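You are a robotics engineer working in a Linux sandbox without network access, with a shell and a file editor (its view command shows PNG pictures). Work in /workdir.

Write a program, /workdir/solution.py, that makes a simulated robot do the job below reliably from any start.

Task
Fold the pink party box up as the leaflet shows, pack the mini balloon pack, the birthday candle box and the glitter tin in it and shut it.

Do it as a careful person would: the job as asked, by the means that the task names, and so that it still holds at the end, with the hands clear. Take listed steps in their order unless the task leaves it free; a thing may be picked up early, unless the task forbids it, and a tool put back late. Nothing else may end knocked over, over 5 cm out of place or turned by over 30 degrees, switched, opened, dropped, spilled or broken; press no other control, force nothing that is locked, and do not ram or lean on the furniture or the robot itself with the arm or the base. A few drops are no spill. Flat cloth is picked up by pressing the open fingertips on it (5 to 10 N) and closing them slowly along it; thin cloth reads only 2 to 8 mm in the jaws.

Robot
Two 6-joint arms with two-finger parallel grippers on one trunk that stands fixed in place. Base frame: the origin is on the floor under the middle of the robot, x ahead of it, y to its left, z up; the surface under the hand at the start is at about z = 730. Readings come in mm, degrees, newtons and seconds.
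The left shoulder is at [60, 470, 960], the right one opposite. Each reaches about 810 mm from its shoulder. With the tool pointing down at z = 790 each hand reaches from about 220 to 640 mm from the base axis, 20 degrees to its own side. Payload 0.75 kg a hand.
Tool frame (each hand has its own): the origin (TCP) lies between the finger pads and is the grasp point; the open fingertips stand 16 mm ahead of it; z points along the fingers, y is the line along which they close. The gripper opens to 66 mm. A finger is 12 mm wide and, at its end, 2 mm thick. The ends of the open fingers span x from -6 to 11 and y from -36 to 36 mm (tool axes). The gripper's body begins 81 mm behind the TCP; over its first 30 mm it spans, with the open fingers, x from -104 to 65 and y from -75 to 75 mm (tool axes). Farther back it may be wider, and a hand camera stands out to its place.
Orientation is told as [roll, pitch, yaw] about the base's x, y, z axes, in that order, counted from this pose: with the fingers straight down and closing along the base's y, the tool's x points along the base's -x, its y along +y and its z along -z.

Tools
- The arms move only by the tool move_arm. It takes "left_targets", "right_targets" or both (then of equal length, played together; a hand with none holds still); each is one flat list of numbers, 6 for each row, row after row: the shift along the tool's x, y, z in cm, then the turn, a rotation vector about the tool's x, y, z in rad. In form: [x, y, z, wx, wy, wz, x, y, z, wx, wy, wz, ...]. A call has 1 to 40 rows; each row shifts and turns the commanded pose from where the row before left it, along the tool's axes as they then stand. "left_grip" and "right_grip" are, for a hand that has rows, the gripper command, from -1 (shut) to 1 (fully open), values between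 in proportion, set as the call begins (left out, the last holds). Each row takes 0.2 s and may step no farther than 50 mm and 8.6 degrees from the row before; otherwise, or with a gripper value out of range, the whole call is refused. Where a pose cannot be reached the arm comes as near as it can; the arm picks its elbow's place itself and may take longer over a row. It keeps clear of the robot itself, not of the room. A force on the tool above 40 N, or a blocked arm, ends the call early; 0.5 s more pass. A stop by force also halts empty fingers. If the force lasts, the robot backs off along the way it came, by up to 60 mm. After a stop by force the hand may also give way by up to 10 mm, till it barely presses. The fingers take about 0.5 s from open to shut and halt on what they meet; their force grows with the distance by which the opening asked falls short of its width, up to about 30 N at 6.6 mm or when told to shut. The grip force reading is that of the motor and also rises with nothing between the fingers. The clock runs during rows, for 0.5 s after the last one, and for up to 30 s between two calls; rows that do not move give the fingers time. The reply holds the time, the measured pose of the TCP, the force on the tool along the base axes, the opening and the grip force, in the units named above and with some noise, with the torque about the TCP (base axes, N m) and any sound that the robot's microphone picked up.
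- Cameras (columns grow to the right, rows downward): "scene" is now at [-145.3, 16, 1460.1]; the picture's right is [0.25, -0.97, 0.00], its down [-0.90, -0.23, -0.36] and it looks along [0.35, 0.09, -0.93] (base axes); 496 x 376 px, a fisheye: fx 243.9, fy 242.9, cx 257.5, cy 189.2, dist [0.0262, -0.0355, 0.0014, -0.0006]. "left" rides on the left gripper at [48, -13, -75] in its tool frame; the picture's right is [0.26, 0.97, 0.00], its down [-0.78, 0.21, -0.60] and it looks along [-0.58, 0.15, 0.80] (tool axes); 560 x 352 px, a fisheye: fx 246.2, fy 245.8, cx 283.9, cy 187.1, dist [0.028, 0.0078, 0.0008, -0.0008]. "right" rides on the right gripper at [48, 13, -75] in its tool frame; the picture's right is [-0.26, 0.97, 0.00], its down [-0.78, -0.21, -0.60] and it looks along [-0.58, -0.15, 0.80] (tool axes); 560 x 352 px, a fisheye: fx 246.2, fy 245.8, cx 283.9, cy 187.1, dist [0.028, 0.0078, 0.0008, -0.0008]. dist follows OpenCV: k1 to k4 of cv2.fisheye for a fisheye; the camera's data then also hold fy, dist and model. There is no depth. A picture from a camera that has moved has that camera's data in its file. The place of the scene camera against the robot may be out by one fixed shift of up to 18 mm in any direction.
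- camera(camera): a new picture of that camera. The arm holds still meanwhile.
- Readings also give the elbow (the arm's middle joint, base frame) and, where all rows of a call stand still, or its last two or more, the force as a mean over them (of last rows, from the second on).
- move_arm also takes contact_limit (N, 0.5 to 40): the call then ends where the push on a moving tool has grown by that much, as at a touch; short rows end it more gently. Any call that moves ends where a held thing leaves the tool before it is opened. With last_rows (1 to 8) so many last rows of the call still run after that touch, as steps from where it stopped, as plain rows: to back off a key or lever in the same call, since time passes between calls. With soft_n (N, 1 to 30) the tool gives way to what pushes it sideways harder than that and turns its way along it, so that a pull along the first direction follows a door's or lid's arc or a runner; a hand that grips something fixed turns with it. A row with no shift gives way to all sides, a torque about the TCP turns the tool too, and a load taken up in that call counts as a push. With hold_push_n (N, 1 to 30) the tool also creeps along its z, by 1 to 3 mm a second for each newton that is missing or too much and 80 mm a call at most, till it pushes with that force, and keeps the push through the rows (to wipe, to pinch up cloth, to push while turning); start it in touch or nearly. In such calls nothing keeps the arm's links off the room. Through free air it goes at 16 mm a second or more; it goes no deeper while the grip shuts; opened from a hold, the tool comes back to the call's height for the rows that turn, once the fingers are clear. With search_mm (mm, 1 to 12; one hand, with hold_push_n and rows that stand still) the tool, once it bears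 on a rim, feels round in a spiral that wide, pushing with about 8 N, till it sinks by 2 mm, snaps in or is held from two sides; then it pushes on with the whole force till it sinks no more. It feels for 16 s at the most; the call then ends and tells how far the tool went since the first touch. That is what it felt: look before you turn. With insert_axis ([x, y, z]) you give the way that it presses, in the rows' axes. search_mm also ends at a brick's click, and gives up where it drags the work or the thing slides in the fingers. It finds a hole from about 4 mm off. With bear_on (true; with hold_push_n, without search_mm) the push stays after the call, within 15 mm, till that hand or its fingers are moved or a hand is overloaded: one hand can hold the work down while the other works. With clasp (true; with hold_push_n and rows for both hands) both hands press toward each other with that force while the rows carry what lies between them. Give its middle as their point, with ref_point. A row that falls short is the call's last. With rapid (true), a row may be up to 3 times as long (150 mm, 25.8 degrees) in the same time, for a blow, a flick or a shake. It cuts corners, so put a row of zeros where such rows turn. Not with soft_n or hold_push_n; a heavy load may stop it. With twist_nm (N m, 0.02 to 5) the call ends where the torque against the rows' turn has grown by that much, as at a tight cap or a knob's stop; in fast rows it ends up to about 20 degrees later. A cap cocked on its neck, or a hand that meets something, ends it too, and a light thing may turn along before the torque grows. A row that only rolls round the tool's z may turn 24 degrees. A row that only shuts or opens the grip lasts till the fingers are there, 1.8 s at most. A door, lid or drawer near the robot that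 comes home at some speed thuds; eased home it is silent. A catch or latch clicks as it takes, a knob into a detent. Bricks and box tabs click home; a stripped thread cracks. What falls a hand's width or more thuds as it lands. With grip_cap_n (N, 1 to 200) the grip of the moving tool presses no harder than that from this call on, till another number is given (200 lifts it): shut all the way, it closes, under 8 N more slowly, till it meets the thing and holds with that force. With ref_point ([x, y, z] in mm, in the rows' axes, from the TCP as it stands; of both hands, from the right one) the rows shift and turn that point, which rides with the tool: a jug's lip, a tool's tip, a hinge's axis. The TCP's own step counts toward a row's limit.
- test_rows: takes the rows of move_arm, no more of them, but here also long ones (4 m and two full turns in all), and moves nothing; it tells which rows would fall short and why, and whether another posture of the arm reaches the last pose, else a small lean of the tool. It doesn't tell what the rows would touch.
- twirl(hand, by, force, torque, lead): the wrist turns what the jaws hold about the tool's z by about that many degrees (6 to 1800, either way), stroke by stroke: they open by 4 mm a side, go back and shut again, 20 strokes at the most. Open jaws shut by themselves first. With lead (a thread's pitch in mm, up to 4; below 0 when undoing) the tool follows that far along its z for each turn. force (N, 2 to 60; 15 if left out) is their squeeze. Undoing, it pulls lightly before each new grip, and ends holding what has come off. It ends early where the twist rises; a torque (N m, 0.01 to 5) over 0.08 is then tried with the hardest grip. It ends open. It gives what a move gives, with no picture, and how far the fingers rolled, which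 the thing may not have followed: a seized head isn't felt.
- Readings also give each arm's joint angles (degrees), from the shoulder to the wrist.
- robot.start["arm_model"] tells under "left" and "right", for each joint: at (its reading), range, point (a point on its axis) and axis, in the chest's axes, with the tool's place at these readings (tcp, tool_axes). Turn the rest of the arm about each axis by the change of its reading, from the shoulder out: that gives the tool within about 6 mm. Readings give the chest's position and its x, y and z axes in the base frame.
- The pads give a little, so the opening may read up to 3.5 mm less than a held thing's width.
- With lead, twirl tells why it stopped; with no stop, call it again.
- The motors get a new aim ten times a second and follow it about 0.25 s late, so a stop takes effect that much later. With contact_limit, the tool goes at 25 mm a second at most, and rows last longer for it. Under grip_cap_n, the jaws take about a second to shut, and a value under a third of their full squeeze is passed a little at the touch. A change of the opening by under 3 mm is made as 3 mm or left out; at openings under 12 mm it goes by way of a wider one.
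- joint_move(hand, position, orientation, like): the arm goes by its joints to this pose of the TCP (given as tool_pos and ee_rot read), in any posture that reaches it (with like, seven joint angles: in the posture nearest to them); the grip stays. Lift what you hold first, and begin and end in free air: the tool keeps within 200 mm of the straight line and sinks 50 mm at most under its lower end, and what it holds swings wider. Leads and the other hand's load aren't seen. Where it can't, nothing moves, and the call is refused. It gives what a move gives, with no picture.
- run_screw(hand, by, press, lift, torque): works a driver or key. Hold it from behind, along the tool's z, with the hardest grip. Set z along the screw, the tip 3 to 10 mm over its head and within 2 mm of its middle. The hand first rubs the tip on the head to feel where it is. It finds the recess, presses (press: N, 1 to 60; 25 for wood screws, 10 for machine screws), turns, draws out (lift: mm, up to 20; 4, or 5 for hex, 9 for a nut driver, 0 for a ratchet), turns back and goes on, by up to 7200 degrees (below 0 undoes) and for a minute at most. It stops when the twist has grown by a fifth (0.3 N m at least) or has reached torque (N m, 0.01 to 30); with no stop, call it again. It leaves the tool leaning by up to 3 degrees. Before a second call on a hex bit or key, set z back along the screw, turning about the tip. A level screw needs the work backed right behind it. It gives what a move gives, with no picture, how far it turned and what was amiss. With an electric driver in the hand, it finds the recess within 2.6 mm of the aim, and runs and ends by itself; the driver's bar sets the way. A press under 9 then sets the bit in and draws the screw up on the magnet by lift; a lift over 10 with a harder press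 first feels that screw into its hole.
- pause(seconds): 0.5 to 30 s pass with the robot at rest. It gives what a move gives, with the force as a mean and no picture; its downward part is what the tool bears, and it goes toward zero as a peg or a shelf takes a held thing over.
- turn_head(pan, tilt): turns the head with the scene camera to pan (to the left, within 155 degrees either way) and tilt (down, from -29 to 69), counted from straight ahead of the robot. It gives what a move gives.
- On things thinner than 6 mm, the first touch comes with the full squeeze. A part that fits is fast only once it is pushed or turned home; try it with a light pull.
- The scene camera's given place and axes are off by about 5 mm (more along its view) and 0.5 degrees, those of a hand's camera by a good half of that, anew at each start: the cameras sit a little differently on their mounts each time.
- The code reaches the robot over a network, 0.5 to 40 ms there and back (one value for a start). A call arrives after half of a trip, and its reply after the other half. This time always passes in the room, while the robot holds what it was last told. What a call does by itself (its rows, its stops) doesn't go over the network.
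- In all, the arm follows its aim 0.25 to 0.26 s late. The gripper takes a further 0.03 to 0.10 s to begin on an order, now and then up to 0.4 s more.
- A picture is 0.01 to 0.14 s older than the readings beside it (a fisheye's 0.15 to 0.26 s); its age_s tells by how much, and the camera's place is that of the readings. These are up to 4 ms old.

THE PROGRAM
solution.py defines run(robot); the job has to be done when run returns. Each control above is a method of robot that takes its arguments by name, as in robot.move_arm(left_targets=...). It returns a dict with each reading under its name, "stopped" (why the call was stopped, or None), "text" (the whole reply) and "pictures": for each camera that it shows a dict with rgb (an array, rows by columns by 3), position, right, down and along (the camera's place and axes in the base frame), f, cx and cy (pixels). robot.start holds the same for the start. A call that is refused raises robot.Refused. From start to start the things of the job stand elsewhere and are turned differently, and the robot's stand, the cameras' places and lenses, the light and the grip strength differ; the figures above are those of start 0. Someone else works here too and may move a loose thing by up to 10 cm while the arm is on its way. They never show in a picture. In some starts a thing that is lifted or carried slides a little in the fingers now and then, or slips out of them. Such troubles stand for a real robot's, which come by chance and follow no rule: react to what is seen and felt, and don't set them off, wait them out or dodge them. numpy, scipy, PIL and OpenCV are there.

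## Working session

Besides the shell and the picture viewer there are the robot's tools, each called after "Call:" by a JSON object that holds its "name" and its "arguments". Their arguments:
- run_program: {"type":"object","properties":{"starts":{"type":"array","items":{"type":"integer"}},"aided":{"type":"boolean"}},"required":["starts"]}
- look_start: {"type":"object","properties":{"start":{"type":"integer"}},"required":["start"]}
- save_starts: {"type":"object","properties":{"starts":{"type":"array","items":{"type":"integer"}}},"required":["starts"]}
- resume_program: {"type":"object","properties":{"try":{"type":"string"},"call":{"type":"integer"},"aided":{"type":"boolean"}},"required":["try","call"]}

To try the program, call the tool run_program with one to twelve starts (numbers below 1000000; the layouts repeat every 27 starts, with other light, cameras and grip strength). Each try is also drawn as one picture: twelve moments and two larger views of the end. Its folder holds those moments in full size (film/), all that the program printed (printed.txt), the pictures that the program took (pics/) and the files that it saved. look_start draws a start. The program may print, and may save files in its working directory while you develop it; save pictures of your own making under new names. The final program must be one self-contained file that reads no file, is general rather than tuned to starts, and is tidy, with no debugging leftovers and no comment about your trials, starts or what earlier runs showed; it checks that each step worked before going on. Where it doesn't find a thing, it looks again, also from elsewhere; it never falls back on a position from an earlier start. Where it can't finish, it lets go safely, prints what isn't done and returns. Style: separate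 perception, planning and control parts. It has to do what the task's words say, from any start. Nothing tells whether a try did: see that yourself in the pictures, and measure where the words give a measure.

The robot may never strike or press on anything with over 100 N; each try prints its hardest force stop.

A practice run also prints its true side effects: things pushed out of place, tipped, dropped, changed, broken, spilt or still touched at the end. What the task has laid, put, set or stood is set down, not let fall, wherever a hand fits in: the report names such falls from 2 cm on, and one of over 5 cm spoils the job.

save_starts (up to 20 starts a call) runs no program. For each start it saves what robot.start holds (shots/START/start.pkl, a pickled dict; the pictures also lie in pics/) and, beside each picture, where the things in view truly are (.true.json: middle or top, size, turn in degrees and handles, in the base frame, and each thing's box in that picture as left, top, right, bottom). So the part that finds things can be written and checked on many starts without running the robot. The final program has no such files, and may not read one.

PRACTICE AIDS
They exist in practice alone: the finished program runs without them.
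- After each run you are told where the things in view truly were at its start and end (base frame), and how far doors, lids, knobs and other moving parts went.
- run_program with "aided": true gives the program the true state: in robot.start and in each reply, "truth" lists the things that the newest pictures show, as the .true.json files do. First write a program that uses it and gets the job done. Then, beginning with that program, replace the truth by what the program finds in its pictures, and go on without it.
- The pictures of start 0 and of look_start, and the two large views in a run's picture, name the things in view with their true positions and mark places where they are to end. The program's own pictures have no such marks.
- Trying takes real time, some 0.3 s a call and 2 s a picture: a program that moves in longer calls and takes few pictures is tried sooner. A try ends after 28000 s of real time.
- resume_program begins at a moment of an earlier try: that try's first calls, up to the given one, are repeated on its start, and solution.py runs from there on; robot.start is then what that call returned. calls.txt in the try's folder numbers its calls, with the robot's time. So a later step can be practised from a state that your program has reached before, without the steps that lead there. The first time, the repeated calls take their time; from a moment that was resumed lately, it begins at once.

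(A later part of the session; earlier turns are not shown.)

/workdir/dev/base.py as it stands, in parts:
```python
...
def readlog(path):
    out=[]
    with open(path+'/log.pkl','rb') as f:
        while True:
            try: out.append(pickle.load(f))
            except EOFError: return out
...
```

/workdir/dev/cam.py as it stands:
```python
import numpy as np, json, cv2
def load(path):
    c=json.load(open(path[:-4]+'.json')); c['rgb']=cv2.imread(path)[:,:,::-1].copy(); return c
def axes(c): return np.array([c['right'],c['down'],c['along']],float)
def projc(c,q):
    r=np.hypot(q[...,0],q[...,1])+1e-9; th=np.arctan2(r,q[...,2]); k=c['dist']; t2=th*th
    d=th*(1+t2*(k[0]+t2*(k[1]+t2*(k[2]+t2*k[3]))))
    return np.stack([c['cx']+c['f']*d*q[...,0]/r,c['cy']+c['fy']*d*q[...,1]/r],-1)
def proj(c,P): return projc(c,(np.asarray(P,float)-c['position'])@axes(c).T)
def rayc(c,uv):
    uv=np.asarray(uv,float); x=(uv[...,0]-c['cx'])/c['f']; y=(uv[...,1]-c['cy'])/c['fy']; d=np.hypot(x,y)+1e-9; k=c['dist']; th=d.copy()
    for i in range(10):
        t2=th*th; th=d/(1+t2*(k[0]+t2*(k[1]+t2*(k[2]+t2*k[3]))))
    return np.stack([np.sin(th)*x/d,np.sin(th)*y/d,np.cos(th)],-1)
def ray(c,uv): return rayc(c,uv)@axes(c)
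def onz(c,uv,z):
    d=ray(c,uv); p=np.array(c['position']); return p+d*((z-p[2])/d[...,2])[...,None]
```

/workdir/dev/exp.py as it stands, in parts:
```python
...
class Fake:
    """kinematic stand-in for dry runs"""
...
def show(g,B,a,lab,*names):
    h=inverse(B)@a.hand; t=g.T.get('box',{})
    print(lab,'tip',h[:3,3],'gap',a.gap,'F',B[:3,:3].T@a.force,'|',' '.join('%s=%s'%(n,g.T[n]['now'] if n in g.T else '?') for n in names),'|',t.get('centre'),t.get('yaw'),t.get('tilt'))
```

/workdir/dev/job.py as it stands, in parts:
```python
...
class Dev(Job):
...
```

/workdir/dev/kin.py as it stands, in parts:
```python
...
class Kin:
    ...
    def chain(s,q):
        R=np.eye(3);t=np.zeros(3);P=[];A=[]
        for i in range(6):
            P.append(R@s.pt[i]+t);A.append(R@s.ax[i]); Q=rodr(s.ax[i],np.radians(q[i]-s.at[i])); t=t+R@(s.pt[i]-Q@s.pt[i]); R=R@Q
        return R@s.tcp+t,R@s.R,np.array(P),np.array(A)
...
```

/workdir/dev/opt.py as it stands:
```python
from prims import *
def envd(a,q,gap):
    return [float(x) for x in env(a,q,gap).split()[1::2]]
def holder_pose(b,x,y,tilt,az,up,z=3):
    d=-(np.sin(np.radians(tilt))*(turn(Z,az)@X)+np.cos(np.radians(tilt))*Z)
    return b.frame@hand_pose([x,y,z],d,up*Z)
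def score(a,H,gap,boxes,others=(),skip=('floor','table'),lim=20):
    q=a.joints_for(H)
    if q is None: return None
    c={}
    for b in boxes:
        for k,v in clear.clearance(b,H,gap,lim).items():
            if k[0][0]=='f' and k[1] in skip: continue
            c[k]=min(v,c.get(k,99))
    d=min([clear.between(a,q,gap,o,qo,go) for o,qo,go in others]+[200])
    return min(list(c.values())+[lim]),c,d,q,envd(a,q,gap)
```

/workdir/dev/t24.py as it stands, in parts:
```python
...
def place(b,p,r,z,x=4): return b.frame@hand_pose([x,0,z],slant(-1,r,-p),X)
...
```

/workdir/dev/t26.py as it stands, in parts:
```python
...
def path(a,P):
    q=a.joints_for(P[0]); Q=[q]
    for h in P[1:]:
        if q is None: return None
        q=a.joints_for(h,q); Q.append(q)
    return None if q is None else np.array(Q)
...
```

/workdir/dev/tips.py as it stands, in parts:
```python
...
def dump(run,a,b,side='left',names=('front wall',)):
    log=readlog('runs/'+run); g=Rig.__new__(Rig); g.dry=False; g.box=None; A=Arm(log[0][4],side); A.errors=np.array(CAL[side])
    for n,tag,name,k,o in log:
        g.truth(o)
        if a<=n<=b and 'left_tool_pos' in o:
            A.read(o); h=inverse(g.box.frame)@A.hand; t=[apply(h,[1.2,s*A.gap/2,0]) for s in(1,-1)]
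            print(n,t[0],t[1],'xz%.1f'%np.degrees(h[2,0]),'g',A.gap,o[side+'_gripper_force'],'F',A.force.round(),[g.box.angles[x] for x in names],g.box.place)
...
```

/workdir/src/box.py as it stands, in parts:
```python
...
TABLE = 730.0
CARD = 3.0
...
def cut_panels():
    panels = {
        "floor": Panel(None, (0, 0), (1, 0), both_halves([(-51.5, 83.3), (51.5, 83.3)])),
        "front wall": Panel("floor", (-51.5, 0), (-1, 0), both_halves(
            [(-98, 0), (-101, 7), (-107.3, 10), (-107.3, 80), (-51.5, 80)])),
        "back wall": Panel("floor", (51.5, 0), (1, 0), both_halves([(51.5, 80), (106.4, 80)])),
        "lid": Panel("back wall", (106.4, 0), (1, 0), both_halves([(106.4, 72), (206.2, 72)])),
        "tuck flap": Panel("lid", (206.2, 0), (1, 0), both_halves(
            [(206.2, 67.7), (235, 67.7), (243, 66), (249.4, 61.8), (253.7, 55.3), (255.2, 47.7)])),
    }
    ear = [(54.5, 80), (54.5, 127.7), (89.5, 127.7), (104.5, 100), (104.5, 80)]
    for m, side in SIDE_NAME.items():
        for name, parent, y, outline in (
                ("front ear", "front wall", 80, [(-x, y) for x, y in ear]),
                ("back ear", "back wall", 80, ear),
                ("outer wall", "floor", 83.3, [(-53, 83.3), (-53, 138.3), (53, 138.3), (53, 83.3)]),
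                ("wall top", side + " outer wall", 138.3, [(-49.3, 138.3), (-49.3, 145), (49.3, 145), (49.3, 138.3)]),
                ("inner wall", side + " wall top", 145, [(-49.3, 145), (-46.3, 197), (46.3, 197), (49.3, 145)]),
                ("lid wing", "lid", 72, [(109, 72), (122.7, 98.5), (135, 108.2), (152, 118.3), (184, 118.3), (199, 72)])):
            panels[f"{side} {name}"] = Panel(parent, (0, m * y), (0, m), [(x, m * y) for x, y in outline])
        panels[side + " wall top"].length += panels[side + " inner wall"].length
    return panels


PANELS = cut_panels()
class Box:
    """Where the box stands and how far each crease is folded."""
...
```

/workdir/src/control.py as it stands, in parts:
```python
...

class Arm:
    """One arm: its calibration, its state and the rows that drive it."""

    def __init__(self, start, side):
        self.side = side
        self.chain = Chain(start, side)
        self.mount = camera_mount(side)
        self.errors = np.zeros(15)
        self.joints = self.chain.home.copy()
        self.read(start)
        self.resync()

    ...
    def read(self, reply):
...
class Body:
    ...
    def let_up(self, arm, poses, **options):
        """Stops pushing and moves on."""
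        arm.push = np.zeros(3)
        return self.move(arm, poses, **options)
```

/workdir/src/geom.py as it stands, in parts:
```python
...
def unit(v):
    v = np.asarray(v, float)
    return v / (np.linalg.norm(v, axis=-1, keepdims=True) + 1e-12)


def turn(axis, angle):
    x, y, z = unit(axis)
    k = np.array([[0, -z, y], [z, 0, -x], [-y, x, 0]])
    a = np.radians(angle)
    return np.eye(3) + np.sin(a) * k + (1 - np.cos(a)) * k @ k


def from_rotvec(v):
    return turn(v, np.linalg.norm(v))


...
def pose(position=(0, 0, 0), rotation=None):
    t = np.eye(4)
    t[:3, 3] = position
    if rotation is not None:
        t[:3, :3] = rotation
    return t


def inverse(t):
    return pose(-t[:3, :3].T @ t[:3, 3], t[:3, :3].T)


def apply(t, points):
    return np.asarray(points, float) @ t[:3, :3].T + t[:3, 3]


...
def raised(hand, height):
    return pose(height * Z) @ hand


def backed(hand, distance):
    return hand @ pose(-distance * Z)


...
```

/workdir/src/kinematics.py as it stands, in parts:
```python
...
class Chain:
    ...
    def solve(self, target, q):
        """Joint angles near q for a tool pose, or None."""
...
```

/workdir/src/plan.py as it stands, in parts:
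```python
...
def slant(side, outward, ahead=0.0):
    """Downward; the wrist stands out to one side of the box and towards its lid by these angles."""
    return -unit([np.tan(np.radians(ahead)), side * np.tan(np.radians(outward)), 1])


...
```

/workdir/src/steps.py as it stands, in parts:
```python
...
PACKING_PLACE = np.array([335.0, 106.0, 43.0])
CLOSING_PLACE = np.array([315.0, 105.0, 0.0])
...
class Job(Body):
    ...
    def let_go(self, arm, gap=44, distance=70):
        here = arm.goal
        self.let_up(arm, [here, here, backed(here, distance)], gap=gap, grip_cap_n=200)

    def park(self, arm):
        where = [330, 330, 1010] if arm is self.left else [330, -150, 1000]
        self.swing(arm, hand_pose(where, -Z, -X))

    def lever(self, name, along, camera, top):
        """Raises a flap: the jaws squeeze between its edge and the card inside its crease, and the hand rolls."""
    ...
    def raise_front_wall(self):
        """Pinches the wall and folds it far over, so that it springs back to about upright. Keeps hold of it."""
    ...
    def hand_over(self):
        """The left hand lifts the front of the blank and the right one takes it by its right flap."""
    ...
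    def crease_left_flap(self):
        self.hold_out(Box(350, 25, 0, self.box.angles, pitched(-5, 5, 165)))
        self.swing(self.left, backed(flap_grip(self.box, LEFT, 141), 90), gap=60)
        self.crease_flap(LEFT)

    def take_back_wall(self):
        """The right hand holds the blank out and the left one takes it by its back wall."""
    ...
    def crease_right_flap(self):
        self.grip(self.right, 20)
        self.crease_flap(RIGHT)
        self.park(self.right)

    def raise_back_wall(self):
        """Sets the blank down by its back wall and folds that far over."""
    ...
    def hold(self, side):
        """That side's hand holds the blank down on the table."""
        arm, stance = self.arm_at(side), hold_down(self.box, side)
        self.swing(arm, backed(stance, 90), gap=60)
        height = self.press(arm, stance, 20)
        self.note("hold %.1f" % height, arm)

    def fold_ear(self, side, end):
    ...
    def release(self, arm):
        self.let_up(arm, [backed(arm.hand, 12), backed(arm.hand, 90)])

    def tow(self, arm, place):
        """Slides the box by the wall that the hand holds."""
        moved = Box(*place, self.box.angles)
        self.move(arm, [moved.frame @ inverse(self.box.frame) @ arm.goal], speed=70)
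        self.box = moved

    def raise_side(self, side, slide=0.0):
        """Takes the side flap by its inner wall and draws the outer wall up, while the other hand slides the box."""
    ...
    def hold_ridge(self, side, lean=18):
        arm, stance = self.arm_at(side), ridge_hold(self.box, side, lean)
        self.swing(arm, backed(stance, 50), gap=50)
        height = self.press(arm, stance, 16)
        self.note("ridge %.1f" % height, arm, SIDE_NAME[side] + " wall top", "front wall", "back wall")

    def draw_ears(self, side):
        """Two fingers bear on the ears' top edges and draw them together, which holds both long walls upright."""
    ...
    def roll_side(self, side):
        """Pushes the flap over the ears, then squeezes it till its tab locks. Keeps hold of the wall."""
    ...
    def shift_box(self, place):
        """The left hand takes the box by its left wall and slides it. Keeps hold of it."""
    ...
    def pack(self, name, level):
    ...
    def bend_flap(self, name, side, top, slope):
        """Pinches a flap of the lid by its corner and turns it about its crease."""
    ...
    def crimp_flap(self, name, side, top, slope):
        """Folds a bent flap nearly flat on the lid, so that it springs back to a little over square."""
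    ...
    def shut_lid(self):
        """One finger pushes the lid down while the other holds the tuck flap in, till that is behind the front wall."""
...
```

View /workdir/v/a.png

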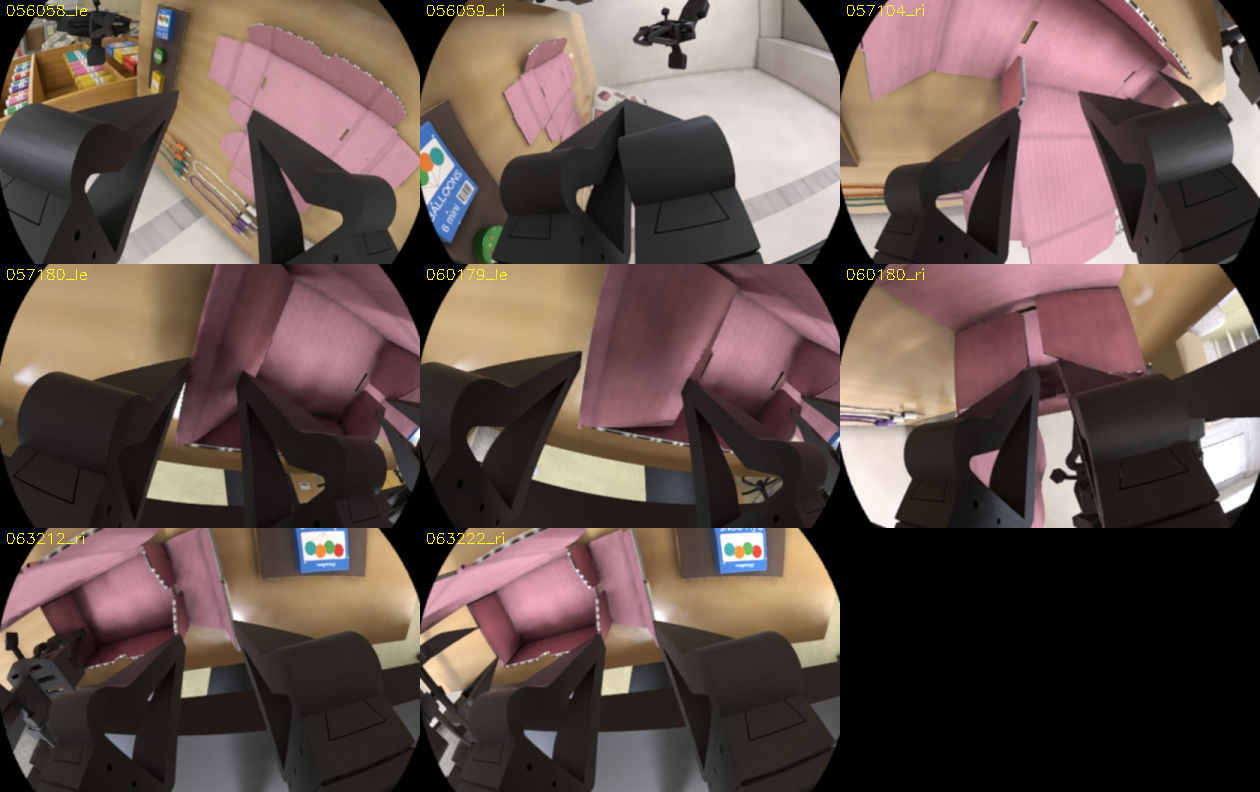

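```bash
cd /workdir && python3 - <<'E'
import sys; sys.path.insert(0,'dev')
from cam import *
np.set_printoptions(precision=3,suppress=True,linewidth=200)
for cam in('scene','left','right'):
  P=[];W=[]
  for i in range(27):
    c=load(f'shots/{i}/pics/000_{cam}.png'); f=cv2.GaussianBlur(c['rgb'].astype(np.float32),(0,0),1)+1; s=f.sum(2); r,g,b=f.transpose(2,0,1)
    m=((r+b)/2-g)/s; y=(r-b)/s
    pink=(m>.05)&(y<.18)&(s>200)&(y>0); wood=(m<.01)&(y>.1)&(y<.25)&(s>300)
    if pink.sum()>500: P.append([np.median(x[pink]) for x in(m,y,s/3)]+[np.percentile(m[pink],10)])
    W.append([np.median(x[wood]) for x in(m,y,s/3)])
  print(cam,len(P),'pink',np.min(P,0),np.max(P,0),'wood',np.min(W,0),np.max(W,0))
ims=[]
for f in ['runs/056_start9/pics/058_left.png','runs/057_start9/pics/180_left.png','runs/060_start9/pics/180_right.png','runs/063_start9/pics/212_right.png']:
    a=cv2.imread(f); f=a[...,::-1].astype(np.float32); s=f.sum(2)+30; r,g,b=f.transpose(2,0,1); m=((r+b)/2-g)/s
    ims.append(np.hstack([a,cv2.applyColorMap(np.uint8(np.clip((m+.04)/.2,0,1)*255),cv2.COLORMAP_JET)]))
cv2.imwrite('v/a.png',np.vstack(ims))
E
```

```text
scene 27 pink [  0.062   0.065 120.999   0.056] [  0.073   0.11  153.764   0.063] wood [ -0.018   0.138 111.401] [ -0.004   0.18  126.871]
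left 27 pink [  0.054   0.03  154.052   0.052] [  0.065   0.102 197.735   0.063] wood [ -0.023   0.117 125.634] [ -0.01    0.176 166.903]
right 27 pink [  0.057   0.047 143.619   0.055] [  0.123   0.136 205.441   0.069] wood [ -0.019   0.12  117.108] [ -0.01    0.179 160.051]
```

View /workdir/v/a.png

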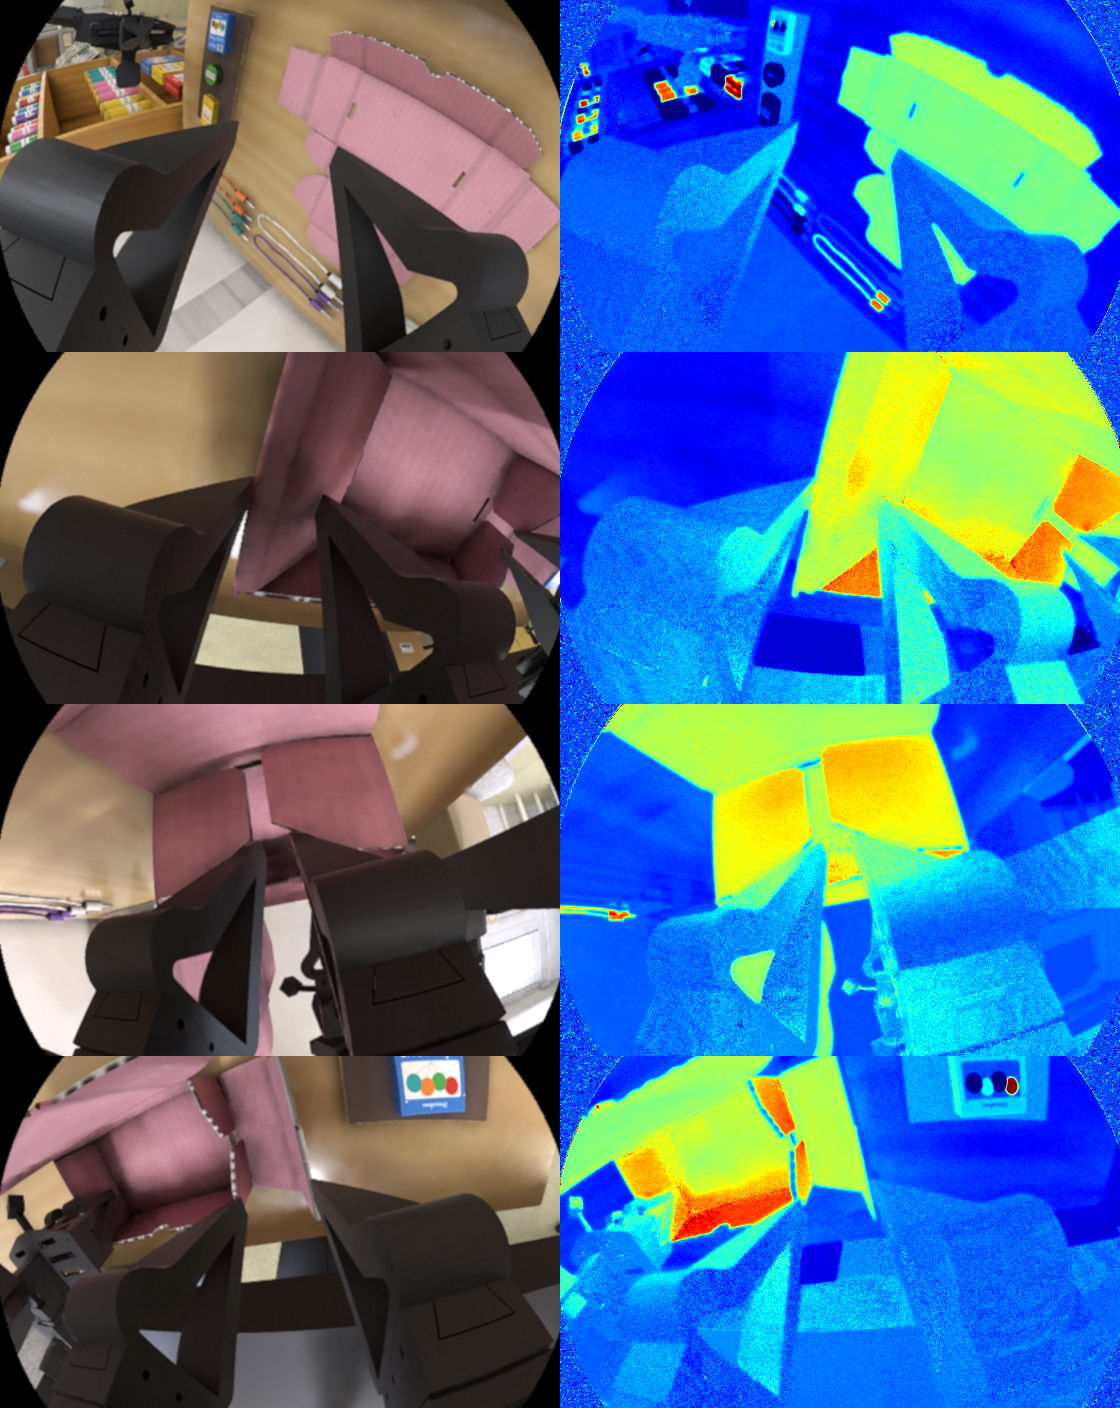

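```bash
cd /workdir && cat > src/sight.py <<'E'
from box import *

# ---------------------------------------------------------------------------
# Perception: pictures
# ---------------------------------------------------------------------------


class View:
    """A picture, sorted into pink card, plain background and what is too dark to tell."""

    def __init__(self, picture, carrier, state):
        self.carrier, self.state = carrier, state
        self.focal = np.array([picture["f"], picture["fy"]])
        self.centre = np.array([picture["cx"], picture["cy"]])
        self.bend = np.r_[picture["dist"][::-1], 1.0]
        self.rgb = cv2.GaussianBlur(picture["rgb"].astype(np.float32), (0, 0), 0.7)
        red, green, blue = self.rgb.transpose(2, 0, 1)
        total = red + green + blue + 30
        self.magenta = (red + blue) / 2 - green
        self.card = (self.magenta > 0.036 * total) & (self.magenta > 9) & (np.abs(red - blue - 0.1 * total) < 0.14 * total)
        self.ground = (self.magenta < 0.018 * total) & ((total > 330) | (red - blue > 0.09 * total)) & (total > 150)

    def camera(self, errors=None):
        return self.carrier.camera_at(self.state, errors)

    def pixels(self, points):
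        """Where points that are given in the camera's axes show."""
        radius = np.hypot(points[..., 0], points[..., 1]) + 1e-9
        angle = np.arctan2(radius, points[..., 2])
        bent = angle * np.polyval(self.bend, np.minimum(angle, 1.35) ** 2)
        return self.centre + self.focal * points[..., :2] * (bent / radius)[..., None]

    def project(self, points):
        return self.pixels(apply(inverse(self.camera()), points))

    def slopes(self, points, camera):
        """The pixels of points in the room, and how they move with each millimetre along x, y and z."""
        near = self.pixels(apply(inverse(camera), points + np.vstack([np.zeros(3), 0.1 * np.eye(3)])[:, None]))
        return near[0], 10 * (near[1:] - near[0]).transpose(1, 2, 0)

    def from_above(self, centre, reach, step, height):
        """Pixel maps of a level square round a centre: rows run along x, columns along y."""
        ticks = np.arange(-reach, reach + step / 2, step)
        grid = np.stack(np.broadcast_arrays(centre[0] + ticks[:, None], centre[1] + ticks, height), -1)
        return self.project(grid).astype(np.float32)


def sample(image, pixels, smooth=False):
    return cv2.remap(image.astype(np.float32), pixels.astype(np.float32), None,
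                     cv2.INTER_LINEAR if smooth else cv2.INTER_NEAREST)


def crossings(pixels, normals, reach, level, inside, outside):
    """How far along each normal the picture passes from inside to outside; NaN where it does not."""
    steps = np.arange(-reach - 4, reach + 4.1, 0.5)
    rays = pixels[:, None] + normals[:, None] * steps[:, None]
    level, inside, outside = sample(level, rays, True), sample(inside, rays), sample(outside, rays)
    fall = level[:, 6:-10] - level[:, 10:-6]
    valid = inside[:, :-16] * inside[:, 4:-12] * outside[:, 12:-4] * outside[:, 16:]
    rows, best = np.arange(len(pixels)), (fall * valid * np.exp(-(steps[8:-8] / reach) ** 2)).argmax(1)
    around = np.clip(best[:, None] + np.arange(-3, 4), 0, fall.shape[1] - 1)
    weights = np.maximum(fall[rows[:, None], around] - 0.4 * fall[rows, best][:, None], 1e-6)
    found = (weights * steps[8:-8][around]).sum(1) / weights.sum(1)
    return np.where((valid[rows, best] > 0) & (fall[rows, best] > 0) & (np.abs(found) < reach - 0.5), found, np.nan)


# ---------------------------------------------------------------------------
# Perception: the box's model fitted to its outline in the pictures
# ---------------------------------------------------------------------------

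NAMES = list(PANELS)
CREASES = NAMES[1:]


def rim(outline, spacing):
    """Points along a closed outline, and the outward normals there."""
    points, normals = [], []
    sense = np.sign(cv2.contourArea(outline.astype(np.float32), True))
    for a, b in zip(outline, np.roll(outline, -1, 0)):
        count = int(np.linalg.norm(b - a) / spacing + 1)
        points += [a + (b - a) * (i + 0.5) / count for i in range(count)]
        normals += [sense * unit([b[1] - a[1], a[0] - b[0]])] * count
    return np.pad(points, ((0, 0), (0, 1))), np.pad(normals, ((0, 0), (0, 1)))


def carried_by(name):
    return [name] + (carried_by(PANELS[name].parent) if PANELS[name].parent else [])


RIMS = [rim(PANELS[name].outline, 4.0) for name in NAMES]
RIM_PANEL = np.concatenate([[i] * len(points) for i, (points, _) in enumerate(RIMS)])
RIM_POINTS, RIM_NORMALS = (np.vstack(part) for part in zip(*RIMS))
CARRIES = np.array([[crease in carried_by(name) for crease in CREASES] for name in NAMES])


def rim_in_room(box, eye):
    """Rim points on those faces of the panels that are turned to the eye, their normals, and the faces' slant."""
    frames = np.array(list(box.frames().values()))[RIM_PANEL]
    points = np.einsum("nij,nj->ni", frames[:, :3, :3], RIM_POINTS) + frames[:, :3, 3]
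    facing = (unit(eye - points) * frames[:, :3, 2]).sum(1)
    points += frames[:, :3, 2] * CARD * (facing > 0)[:, None]
    return points, np.einsum("nij,nj->ni", frames[:, :3, :3], RIM_NORMALS), frames[:, :3, 2], np.abs(facing)


def silhouette(view, pixels):
    mask = np.zeros(view.card.shape, np.uint8)
    for outline in np.split(np.round(16 * pixels).astype(np.int32), np.flatnonzero(np.diff(RIM_PANEL)) + 1):
        cv2.fillPoly(mask, [outline], 1, shift=4)
    return mask


def shadow(view, box):
    """The pixels that the box would cover."""
    camera = view.camera()
    return silhouette(view, view.pixels(apply(inverse(camera), rim_in_room(box, camera[:3, 3])[0])))


def outline_misfit(view, box, reach):
    """For points of the box's outline: their panel, their place, the slope of the misfit there and the misfit (px)."""
    camera = view.camera()
    points, outward, upward, facing = rim_in_room(box, camera[:3, 3])
    pixels, slopes = view.slopes(points, camera)
    along = unit(np.einsum("nij,nj->ni", slopes, np.cross(upward, outward)))
    normals = along[:, ::-1] * [1, -1]
    normals *= np.sign(np.einsum("ni,nij,nj->n", normals, slopes, outward))[:, None]
    covered = sample(silhouette(view, pixels), pixels[:, None] + normals[:, None] * np.array([-4, -2, 2, 3.5, 5])[:, None])
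    keep = np.flatnonzero(covered[:, :2].all(1) & ~covered[:, 2:].any(1) & (facing > 0.08))
    found = crossings(pixels[keep], normals[keep], reach, view.magenta, view.card, view.ground) if len(keep) else keep
    keep, found = keep[np.isfinite(found)], found[np.isfinite(found)]
    return RIM_PANEL[keep], points[keep], np.einsum("ni,nij->nj", normals[keep], slopes[keep]), found


def box_slopes(box, panels, points, slopes):
    """How the misfit changes with x, y, yaw, height, roll, pitch and each crease."""
    frames = box.frames()
    floor = frames["floor"]
    axes = np.array([Z, floor[:3, 0], floor[:3, 1]] + [frames[name][:3, :3] @ PANELS[name].axis for name in CREASES])
    pivots = np.array([[*box.place[:2], TABLE], floor[:3, 3], floor[:3, 3]]
                      + [apply(frames[name], PANELS[name].crease) for name in CREASES])
    turns = np.radians(np.cross(points, slopes) @ axes.T - slopes @ np.cross(axes, pivots).T)
    return np.column_stack([slopes[:, :2], turns[:, 0], slopes @ floor[:3, 2], turns[:, 1:3], turns[:, 3:] * CARRIES[panels]])


def camera_slopes(view, points, slopes):
    """How the misfit changes with the errors of what carries the camera."""
    errors, back = view.carrier.errors, inverse(view.camera())
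    moves = np.array([view.camera(errors + 0.01 * step) @ back for step in np.eye(len(errors))])
    spins = moves[:, [2, 0, 1], [1, 2, 0]]
    return -100 * (np.cross(points, slopes) @ spins.T + slopes @ moves[:, :3, 3].T)


def changed(box, step):
    angles = {name: box.angles[name] + change for name, change in zip(CREASES, step[6:])}
    return Box(*(box.place + step[:3]), angles, box.tilt @ pose(step[3] * Z, from_rotvec([*step[4:6], 0])))


def fit_outline(views, box, doubt, reaches, carriers=()):
    """Fits the box, and the errors of the carriers, to the pictures. Returns the box and how doubtful each value stays."""
    first = np.cumsum([len(doubt)] + [len(carrier.errors) for carrier in carriers])
    prior = np.concatenate([doubt] + [carrier.doubt for carrier in carriers]) ** -2.0
    offset = np.concatenate([np.zeros(len(doubt))] + [carrier.errors for carrier in carriers])
    for reach in reaches:
        rows, misfits, noises = [], [], []
        for view in views:
            near = max(3.0, reach * view.carrier.closeness)
            panels, points, slopes, misfit = outline_misfit(view, box, near)
            block = np.zeros((len(misfit), len(prior)))
            block[:, :len(doubt)] = box_slopes(box, panels, points, slopes)
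            if view.carrier in carriers:
                i = carriers.index(view.carrier)
                block[:, first[i]:first[i + 1]] = camera_slopes(view, points, slopes)
            rows.append(block)
            misfits.append(misfit)
            noises.append(np.hypot(0.1 * near, 0.5 * np.linalg.norm(slopes, axis=1)))
        noise = np.concatenate(noises)
        rows, misfit, step = np.vstack(rows) / noise[:, None], np.concatenate(misfits) / noise, np.zeros(len(prior))
        for bound in (6, 4, 3, 2, 2, 2):
            weighted = rows.T * (0.15 / (1 + ((misfit - rows @ step) / bound) ** 2) ** 2)
            information = weighted @ rows + np.diag(prior)
            step = np.linalg.solve(information, weighted @ misfit - prior * offset)
        offset += step
        box = changed(box, step[:len(doubt)])
        for carrier, a, b in zip(carriers, first, first[1:]):
            carrier.errors = offset[a:b].copy()
    return box, np.sqrt(np.diag(np.linalg.inv(information)))


def doubt_of(place, lift=0.01, creases=0.01, loose=()):
    """How far the box may be from where it is thought to be, in the order of `changed`."""
    return np.array([place, place, place / 2, lift, lift / 2, lift / 2] + [15 if name in loose else creases for name in CREASES])


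def search_table(view, box, reach, yaws):
    """Where within reach the box matches the pink in a picture best."""
    step, size = 4.0, 320
    evidence = view.card.astype(np.float32) - view.ground
    around = sample(evidence, view.from_above(box.place, size + reach, step, TABLE), True)
    inner, best = view.from_above(box.place, size, step, TABLE), (-np.inf, None)
    for yaw in yaws:
        shape = sample(shadow(view, Box(*(box.place + yaw * Z), box.angles, box.tilt)), inner, True)
        _, score, _, (column, row) = cv2.minMaxLoc(cv2.matchTemplate(around, shape, cv2.TM_CCORR))
        if score > best[0]:
            best = score, box.place + [row * step - reach, column * step - reach, yaw]
    return Box(*best[1], box.angles, box.tilt)
E
python3 - <<'E'
s=open('/workdir/src/control.py').read()
s=s.replace('''class Arm:
    """One arm: its calibration, its state and the rows that drive it."""

''','''class Head:
    """Carries the scene camera. Its errors are a shift and a turn."""

    doubt = np.array([12.0] * 3 + [0.6] * 3)
    closeness = 0.3

    def __init__(self):
        self.errors = np.zeros(6)

    def camera_at(self, told, errors=None):
        e = self.errors if errors is None else errors
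        return told @ pose(e[:3], from_rotvec(e[3:]))


class Arm:
    """One arm: its calibration, its state and the rows that drive it."""

    doubt = np.array([0.7, 0.7, 0.7, 2.0, 2.0, 3.0, 6.0, 6.0, 4.0, 3.0, 3.0, 3.0, 0.35, 0.35, 0.35])
    closeness = 1.0

''')
open('/workdir/src/control.py','w').write(s)
E
cat > dev/p1.py <<'E'
import sys; sys.path[:0]=['/workdir/dev','/workdir/src']
from exp import *
from sight import *
import time,pickle,json
def told(p): return pose(p['position'],Rotation.from_matrix(np.array([p['right'],p['down'],p['along']]).T).as_matrix())
def load(run):
    log=readlog('runs/'+run); st=log[0][4]; A={s:Arm(st,s) for s in('left','right')}; H=Head(); V={'left':[],'right':[]}
    for n,tag,name,k,o in log:
        if 'left_tool_pos' in o:
            for a in A.values(): a.read(o)
        if name=='camera' and k['camera']!='scene': a=A[k['camera']]; V[a.side].append(View(o['pictures'][a.side],a,a.joints.copy()))
    p=st['pictures']['scene']; t=st['truth']; t=t['things'] if isinstance(t,dict) else t; b=[x for x in t if x['name']=='pink party box'][0]
    return A,H,V,View(p,H,told(p)),np.array(b['centre'][:2]+[b['yaw']+90])
def draw(v,box,reach=4):
    im=v.rgb[...,::-1].astype(np.uint8).copy(); im[v.ground]=im[v.ground]*[1,1,.7]; im=cv2.resize(im,None,fx=2,fy=2,interpolation=cv2.INTER_CUBIC)
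    for u in v.project(rim_in_room(box,v.camera()[:3,3])[0]): cv2.circle(im,tuple(np.int32((u*2+.5)*16).tolist()),10,(255,0,0),-1,shift=4)
    pa,P,S,m=outline_misfit(v,box,reach)
    for u,e in zip(v.project(P),m): cv2.circle(im,tuple(np.int32((u*2+.5)*16).tolist()),20,(0,255,0) if abs(e)<1 else (0,0,255),-1,shift=4)
    return im
if __name__=='__main__':
  np.set_printoptions(precision=2)
  for run in('006_start9','006_start13'):
    A,H,V,S,true=load(run); t0=time.time()
    b=search_table(S,Box(350,220,0),160,range(-48,49,4)); print(true,b.place,time.time()-t0)
    b,_=fit_outline([S],b,doubt_of(10),(20,10,4)); print(b.place)
    views=[S]+V['left']+V['right']; t0=time.time()
    b,sd=fit_outline(views,b,doubt_of(30),(45,35,25,15,8,5,4,3),[A['left'],A['right'],H]); print(b.place,time.time()-t0)
    print(A['left'].errors,A['right'].errors,H.errors,sd[22:],sep='\n')
    print(np.round([np.median(abs(outline_misfit(v,b,4)[3])) for v in views],2))
    R=[outline_misfit(v,b,4) for v in views[1:]]; pa,P,Sl,m=[np.concatenate(x) for x in zip(*R)]; mm=m/np.linalg.norm(Sl,axis=1)
    print({n[:12]:round(float(np.median(mm[pa==i])),2) for i,n in enumerate(NAMES) if (pa==i).any()}, 'scene',np.median(outline_misfit(S,b,4)[3]))
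  cv2.imwrite('v/a.png',np.vstack([draw(views[i],b) for i in(5,45)]))
E
python3 dev/p1.py
```

```text
[358. 220.  -2.] [374. 208.   0.] 0.0764169692993164
[373.24 209.8   -1.8 ]
[356.35 221.04  -1.57] 2.2778282165527344
[-0.06  0.1   0.21 -0.57  1.48  3.17  3.96 -0.37  1.59 -2.56  1.38  3.29  0.21  0.04 -0.05]
[ 0.12 -0.27  0.22  0.76 -0.85  2.51 -0.76 -2.28  1.47 -0.74  1.17 -2.34 -0.26 -0.05  0.02]
[-5.24  8.23 -9.65 -0.39 -0.08 -0.3 ]
[0.31 0.03 0.02 0.01 0.02 0.35 4.7  4.   0.23 0.11 0.29 0.12 0.02 0.02 0.35 0.31 0.08 0.08 0.02 0.03 0.35 4.73 4.   0.74 0.22 0.34 0.44 0.03 0.03 0.35 5.25 4.61 3.85 0.2  0.3  0.28]
[0.12 0.17 0.16 0.16 0.57 0.14 0.4  0.41 0.19 0.55 0.37 0.17 0.12 0.27 0.19 0.16 0.33 0.14 0.13 0.25 0.16 0.36 0.42 0.13 0.32 0.21 0.44 0.17 0.23 0.14 0.2  0.12 0.5  0.22 0.46 0.38 0.21 0.19 0.19
 0.14 0.36 0.11 0.18 0.25 0.66 0.24 0.39 0.15 0.51 0.12 0.37 0.16 0.16 0.12 0.14 0.41 0.14]
{'front wall': -0.19, 'back wall': 0.58, 'lid': 0.56, 'tuck flap': -0.01, 'left front e': -0.07, 'left back ea': -0.12, 'left outer w': 0.07, 'left wall to': -0.06, 'left inner w': -0.01, 'left lid win': 0.08, 'right front ': 0.08, 'right back e': -0.04, 'right outer ': 0.39, 'right wall t': 0.04, 'right inner ': 0.08, 'right lid wi': 0.1} scene -0.04354927653996919
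[399. 285.   7.] [402. 300.   8.] 0.06813907623291016
[401.93 299.94   6.68]
[395.01 287.78   6.86] 2.287796974182129
[ 0.34  0.13  0.01 -1.63  0.38  1.06 -2.84  1.26  1.43 -2.71 -0.41  1.94  0.07 -0.07  0.  ]
[-0.47  0.01 -0.13  2.62  1.74 -2.73  4.22  0.41  2.04  1.86  0.33 -2.62  0.06  0.08 -0.04]
[ 5.21  5.49  2.65  0.15  0.32 -0.14]
[0.31 0.03 0.02 0.01 0.02 0.35 4.69 4.   0.22 0.12 0.29 0.11 0.02 0.02 0.35 0.31 0.11 0.11 0.02 0.02 0.35 4.74 4.   0.91 0.23 0.36 0.46 0.03 0.04 0.35 5.3  4.56 3.7  0.19 0.27 0.29]
[0.11 0.15 0.4  0.36 0.35 0.13 0.4  0.52 0.35 0.38 0.55 0.14 0.19 0.56 0.35 0.27 0.2  0.4  0.16 0.45 0.34 0.38 0.39 0.17 0.48 0.17 0.1  0.38 0.28 0.54 0.56 0.27 0.17 0.19 0.5  0.53 0.4  0.18 0.19
 0.2  0.16 0.15 0.23 0.19 0.25 0.19 0.16 0.36 0.15 0.19 0.16 0.15 0.16 0.14 0.17 0.2  0.36]
{'front wall': -0.2, 'back wall': 0.13, 'lid': 0.55, 'tuck flap': -0.06, 'left front e': 0.04, 'left back ea': -0.1, 'left outer w': 0.05, 'left wall to': 0.03, 'left inner w': 0.0, 'left lid win': 0.06, 'right front ': -0.0, 'right back e': -0.09, 'right outer ': 0.37, 'right wall t': 0.04, 'right inner ': 0.12, 'right lid wi': 0.13} scene -0.02736507510238544
```

View /workdir/v/a.png

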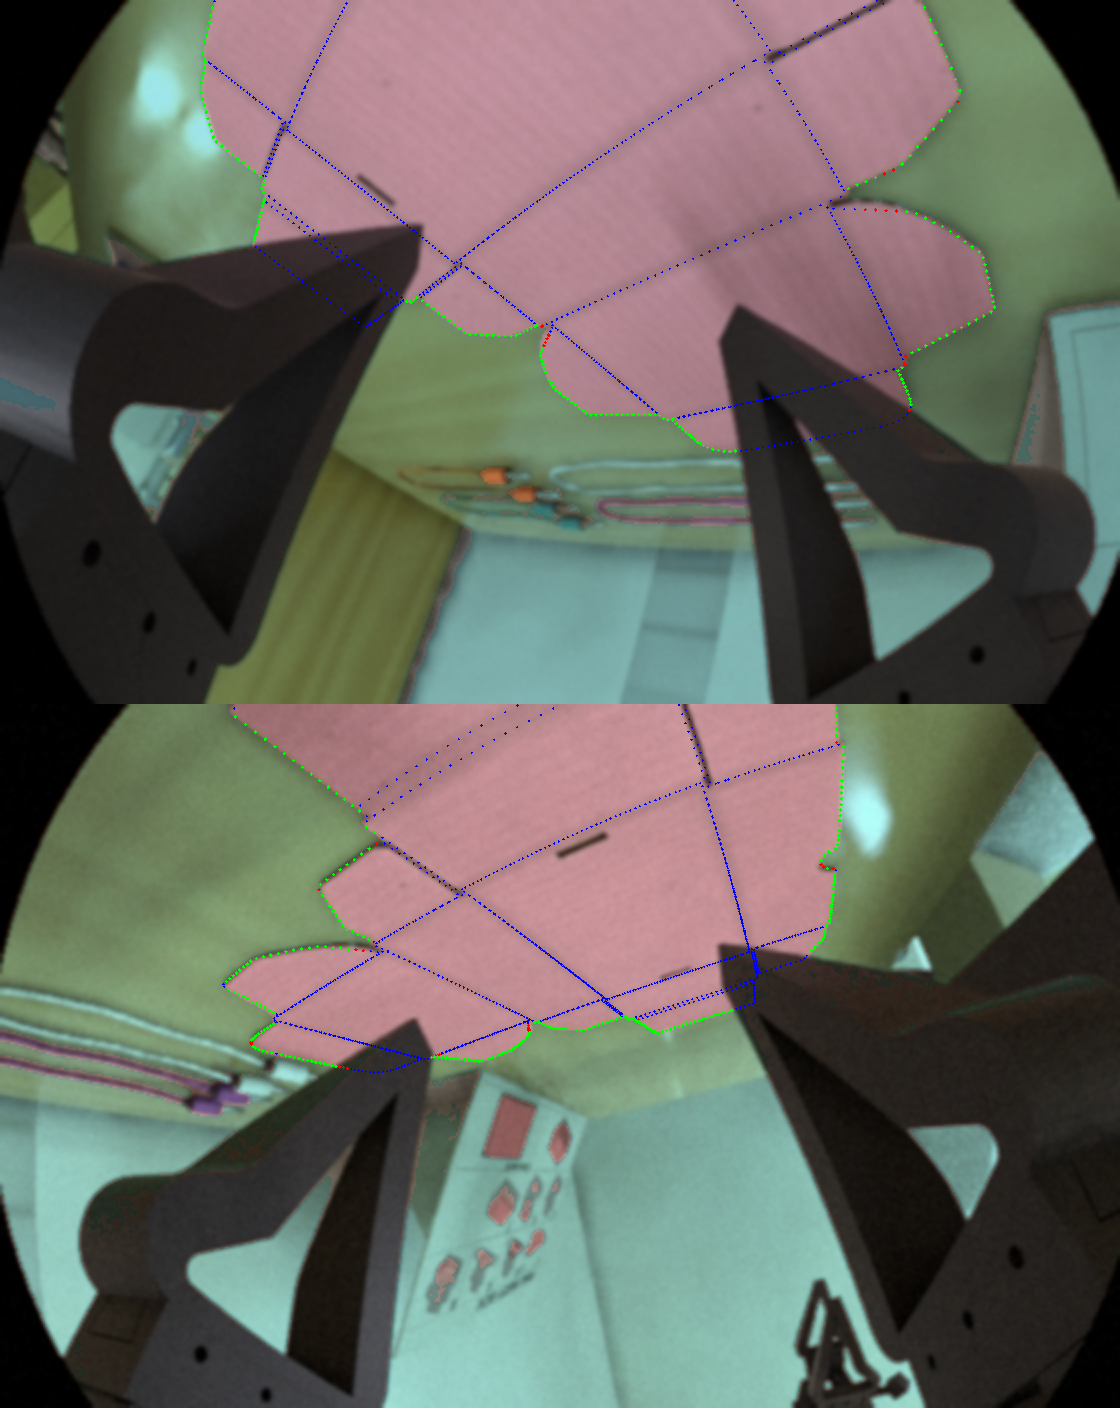

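```bash
cd /workdir && sed -i 's/\[(109, 72), (122.7, 98.5), (135, 108.2)/[(107.5, 72), (112.5, 85), (122.7, 98.5), (135, 108.2)/' src/box.py && cat > dev/p2.py <<'E'
from p1 import *
np.set_printoptions(precision=2)
class Arm2(Arm):
    doubt=np.r_[Arm.doubt,[.2,.2,.2,1,1,1]*2,[.3]*6]
    def camera_at(s,st,errors=None):
        e=s.errors if errors is None else errors; q,load,d=st
        return Arm.camera_at(s,q+e[15:21]*load+e[21:27]*np.tanh(load/.02)+e[27:33]*d,e[:15])
for run in('006_start9','006_start13','005_start0'):
  for mode in('flex','back','dir','all'):
    A,H,V,S,true=load(run); b=search_table(S,Box(350,220,0),160,range(-48,49,4))
    views=[S]+V['left']+V['right']; b,sd=fit_outline(views,b,doubt_of(30),(45,35,25,15,8,5),[A['left'],A['right'],H])
    for s,a in A.items():
        a.__class__=Arm2; a.errors=np.r_[a.errors,np.zeros(18)]; prev=a.chain.home; a.doubt=Arm2.doubt.copy()
        for m,sl in(('flex',slice(15,21)),('back',slice(21,27)),('dir',slice(27,33))):
            if mode not in(m,'all'): a.doubt[sl]=1e-4
        for v in V[s]: q=v.state; v.state=(q,a.chain.load(q),np.sign(q-prev)); prev=q
    b,sd=fit_outline(views,b,doubt_of(30),(5,4,3),[A['left'],A['right'],H])
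    print(run,mode,np.mean([np.median(abs(outline_misfit(v,b,4)[3])) for v in views]).round(3),*[A[s].errors[15:][A[s].doubt[15:]>.01] for s in A] if mode!='all' else '')
E
python3 dev/p2.py
```

```text
006_start9 flex 0.232 [ 0.   -0.01  0.01  0.04 -0.03 -0.56] [ 0.   -0.01  0.06  0.06  0.1  -0.76]
006_start9 back 0.22 [ 0.    0.01  0.02  0.01 -0.01 -0.03] [ 0.   -0.02  0.02  0.    0.12 -0.06]
006_start9 dir 0.223 [ 0.   -0.01  0.   -0.02  0.01  0.02] [ 0.01  0.   -0.   -0.05 -0.   -0.04]
006_start9 all 0.204
006_start13 flex 0.258 [ 0.    0.01  0.   -0.11  0.   -0.33] [ 0.    0.02 -0.02  0.3   0.1   1.08]
006_start13 back 0.255 [ 0.    0.01  0.    0.02  0.03 -0.  ] [ 0.   -0.   -0.01  0.01  0.37  0.06]
006_start13 dir 0.25 [ 0.01  0.    0.02 -0.    0.01  0.03] [ 0.02  0.    0.02 -0.02  0.01  0.04]
006_start13 all 0.228
005_start0 flex 0.442 [ 0.    0.01 -0.01 -0.02 -0.2   0.14] [-0.    0.03  0.03  0.34  0.26  0.58]
005_start0 back 0.455 [ 0.   -0.    0.02  0.02 -0.01  0.01] [-0.   -0.01  0.01 -0.02 -0.   -0.02]
005_start0 dir 0.428 [0.01 0.03 0.03 0.01 0.04 0.02] [ 0.01 -0.01 -0.03 -0.05 -0.02  0.05]
005_start0 all 0.39
```

```bash
cd /workdir
cat > dev/v1.py <<'E'
from job import *
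import pickle
def chain(g):
    L,R=g.left,g.right
    g.park(R); g.lever('front wall',30,Y,57); g.lever('front wall',30,Y,52); g.raise_front_wall(); g.hand_over(); g.crease_left_flap(); g.take_back_wall(); g.crease_right_flap(); g.raise_back_wall()
    g.hold(LEFT); g.fold_ear(RIGHT,'back'); g.fold_ear(RIGHT,'front'); g.release(L); g.hold(RIGHT); g.fold_ear(LEFT,'front'); g.fold_ear(LEFT,'back'); g.raise_side(LEFT); g.release(R); g.draw_ears(RIGHT)
    g.lock_tab=lambda s:None; g.roll_side(LEFT); g.let_up(R,[raised(R.hand,12),raised(backed(R.hand,60),40)],gap=30); g.tow(L,(318,185,0)); g.raise_side(RIGHT,-80); g.let_go(L,36,70); g.hold_ridge(LEFT); g.roll_side(RIGHT); g.let_go(R,28,70); g.release(L)
    g.park(R); g.shift_box(PACKING_PLACE); g.let_go(L,30,60); g.park(L); lv=3
    for n in GOODS: g.pack(n,lv); lv+=GOODS[n][2]
    g.park(R); g.shift_box(CLOSING_PLACE); g.let_go(L,30,60); g.hold_ridge(LEFT,35); g.bend_flap('tuck flap',RIGHT,88,16); g.bend_flap('right lid wing',RIGHT,75,32); g.crimp_flap('right lid wing',RIGHT,160,70)
    g.release(L); g.hold_ridge(RIGHT,35); g.bend_flap('left lid wing',LEFT,75,26); g.crimp_flap('left lid wing',LEFT,160,66); g.shut_lid(); g.release(R)
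if __name__=='__main__':
    import os; os.chdir('/tmp/dry')
    g=Dev(Fake(9)); W={'left':[],'right':[]}; old=g.note
    def note(lab,a,*n): W[a.side].append(a.aim.copy()); old(lab,a,*n)
    g.note=note; chain(g); pickle.dump(W,open('/workdir/dev/work.pkl','wb'))
E
python3 dev/v1.py | awk '{printf "%s; ", $0}'
```

```text
lever l plat 15 q5 22 lim 22; lever l plat 20 q5 23 lim 21 swing 30; front l q5 26 lim 21; flap r board 25 lim 21; grip l lim 16; crease l ; back l lim 26 swing 26; grip r lim 24; crease r ; back l stand 27 lim 26; hold 0.0 l q5 24 swing 26; off r board 9 q5 22 lim 14 swing 14; off r plat 28 board 14 q5 30 lim 11 swing 13; hold 0.0 r board 17 q5 25 lim 18; off l q5 27 lim 15 swing 10; off l stand 24 swing 20; grip l q5 27 lim 21 swing 27; Traceback (most recent call last):
  File "/workdir/dev/v1.py", line 16, in <module>
    g.note=note; chain(g); pickle.dump(W,open('/workdir/dev/work.pkl','wb'))
                 ~~~~~^^^
  File "/workdir/dev/v1.py", line 6, in chain
    g.hold(LEFT); g.fold_ear(RIGHT,'back'); g.fold_ear(RIGHT,'front'); g.release(L); g.hold(RIGHT); g.fold_ear(LEFT,'front'); g.fold_ear(LEFT,'back'); g.raise_side(LEFT); g.release(R); g.draw_ears(RIGHT)
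                                                                                                                                                       ~~~~~~~~~~~~^^^^^^
  File "/workdir/src/steps.py", line 190, in raise_side
    self.move(arm, way, speed=60, partner=pose(shift) @ self.other(arm).goal if slide else None)
    ~~~~~~~~~^^^^^^^^^^^^^^^^^^^^^^^^^^^^^^^^^^^^^^^^^^^^^^^^^^^^^^^^^^^^^^^^^^^^^^^^^^^^^^^^^^^
  File "/workdir/src/control.py", line 186, in move
    return self.play(arm, self.line(arm, *poses, speed=speed, spin=spin), **options)
                          ~~~~~~~~~^^^^^^^^^^^^^^^^^^^^^^^^^^^^^^^^^^^^^
  File "/workdir/src/control.py", line 177, in line
    raise Trouble(f"the {arm.side} arm does not reach {np.round(target[:3, 3])}")
geom.Trouble: the left arm does not reach [336. 302. 786.]
```

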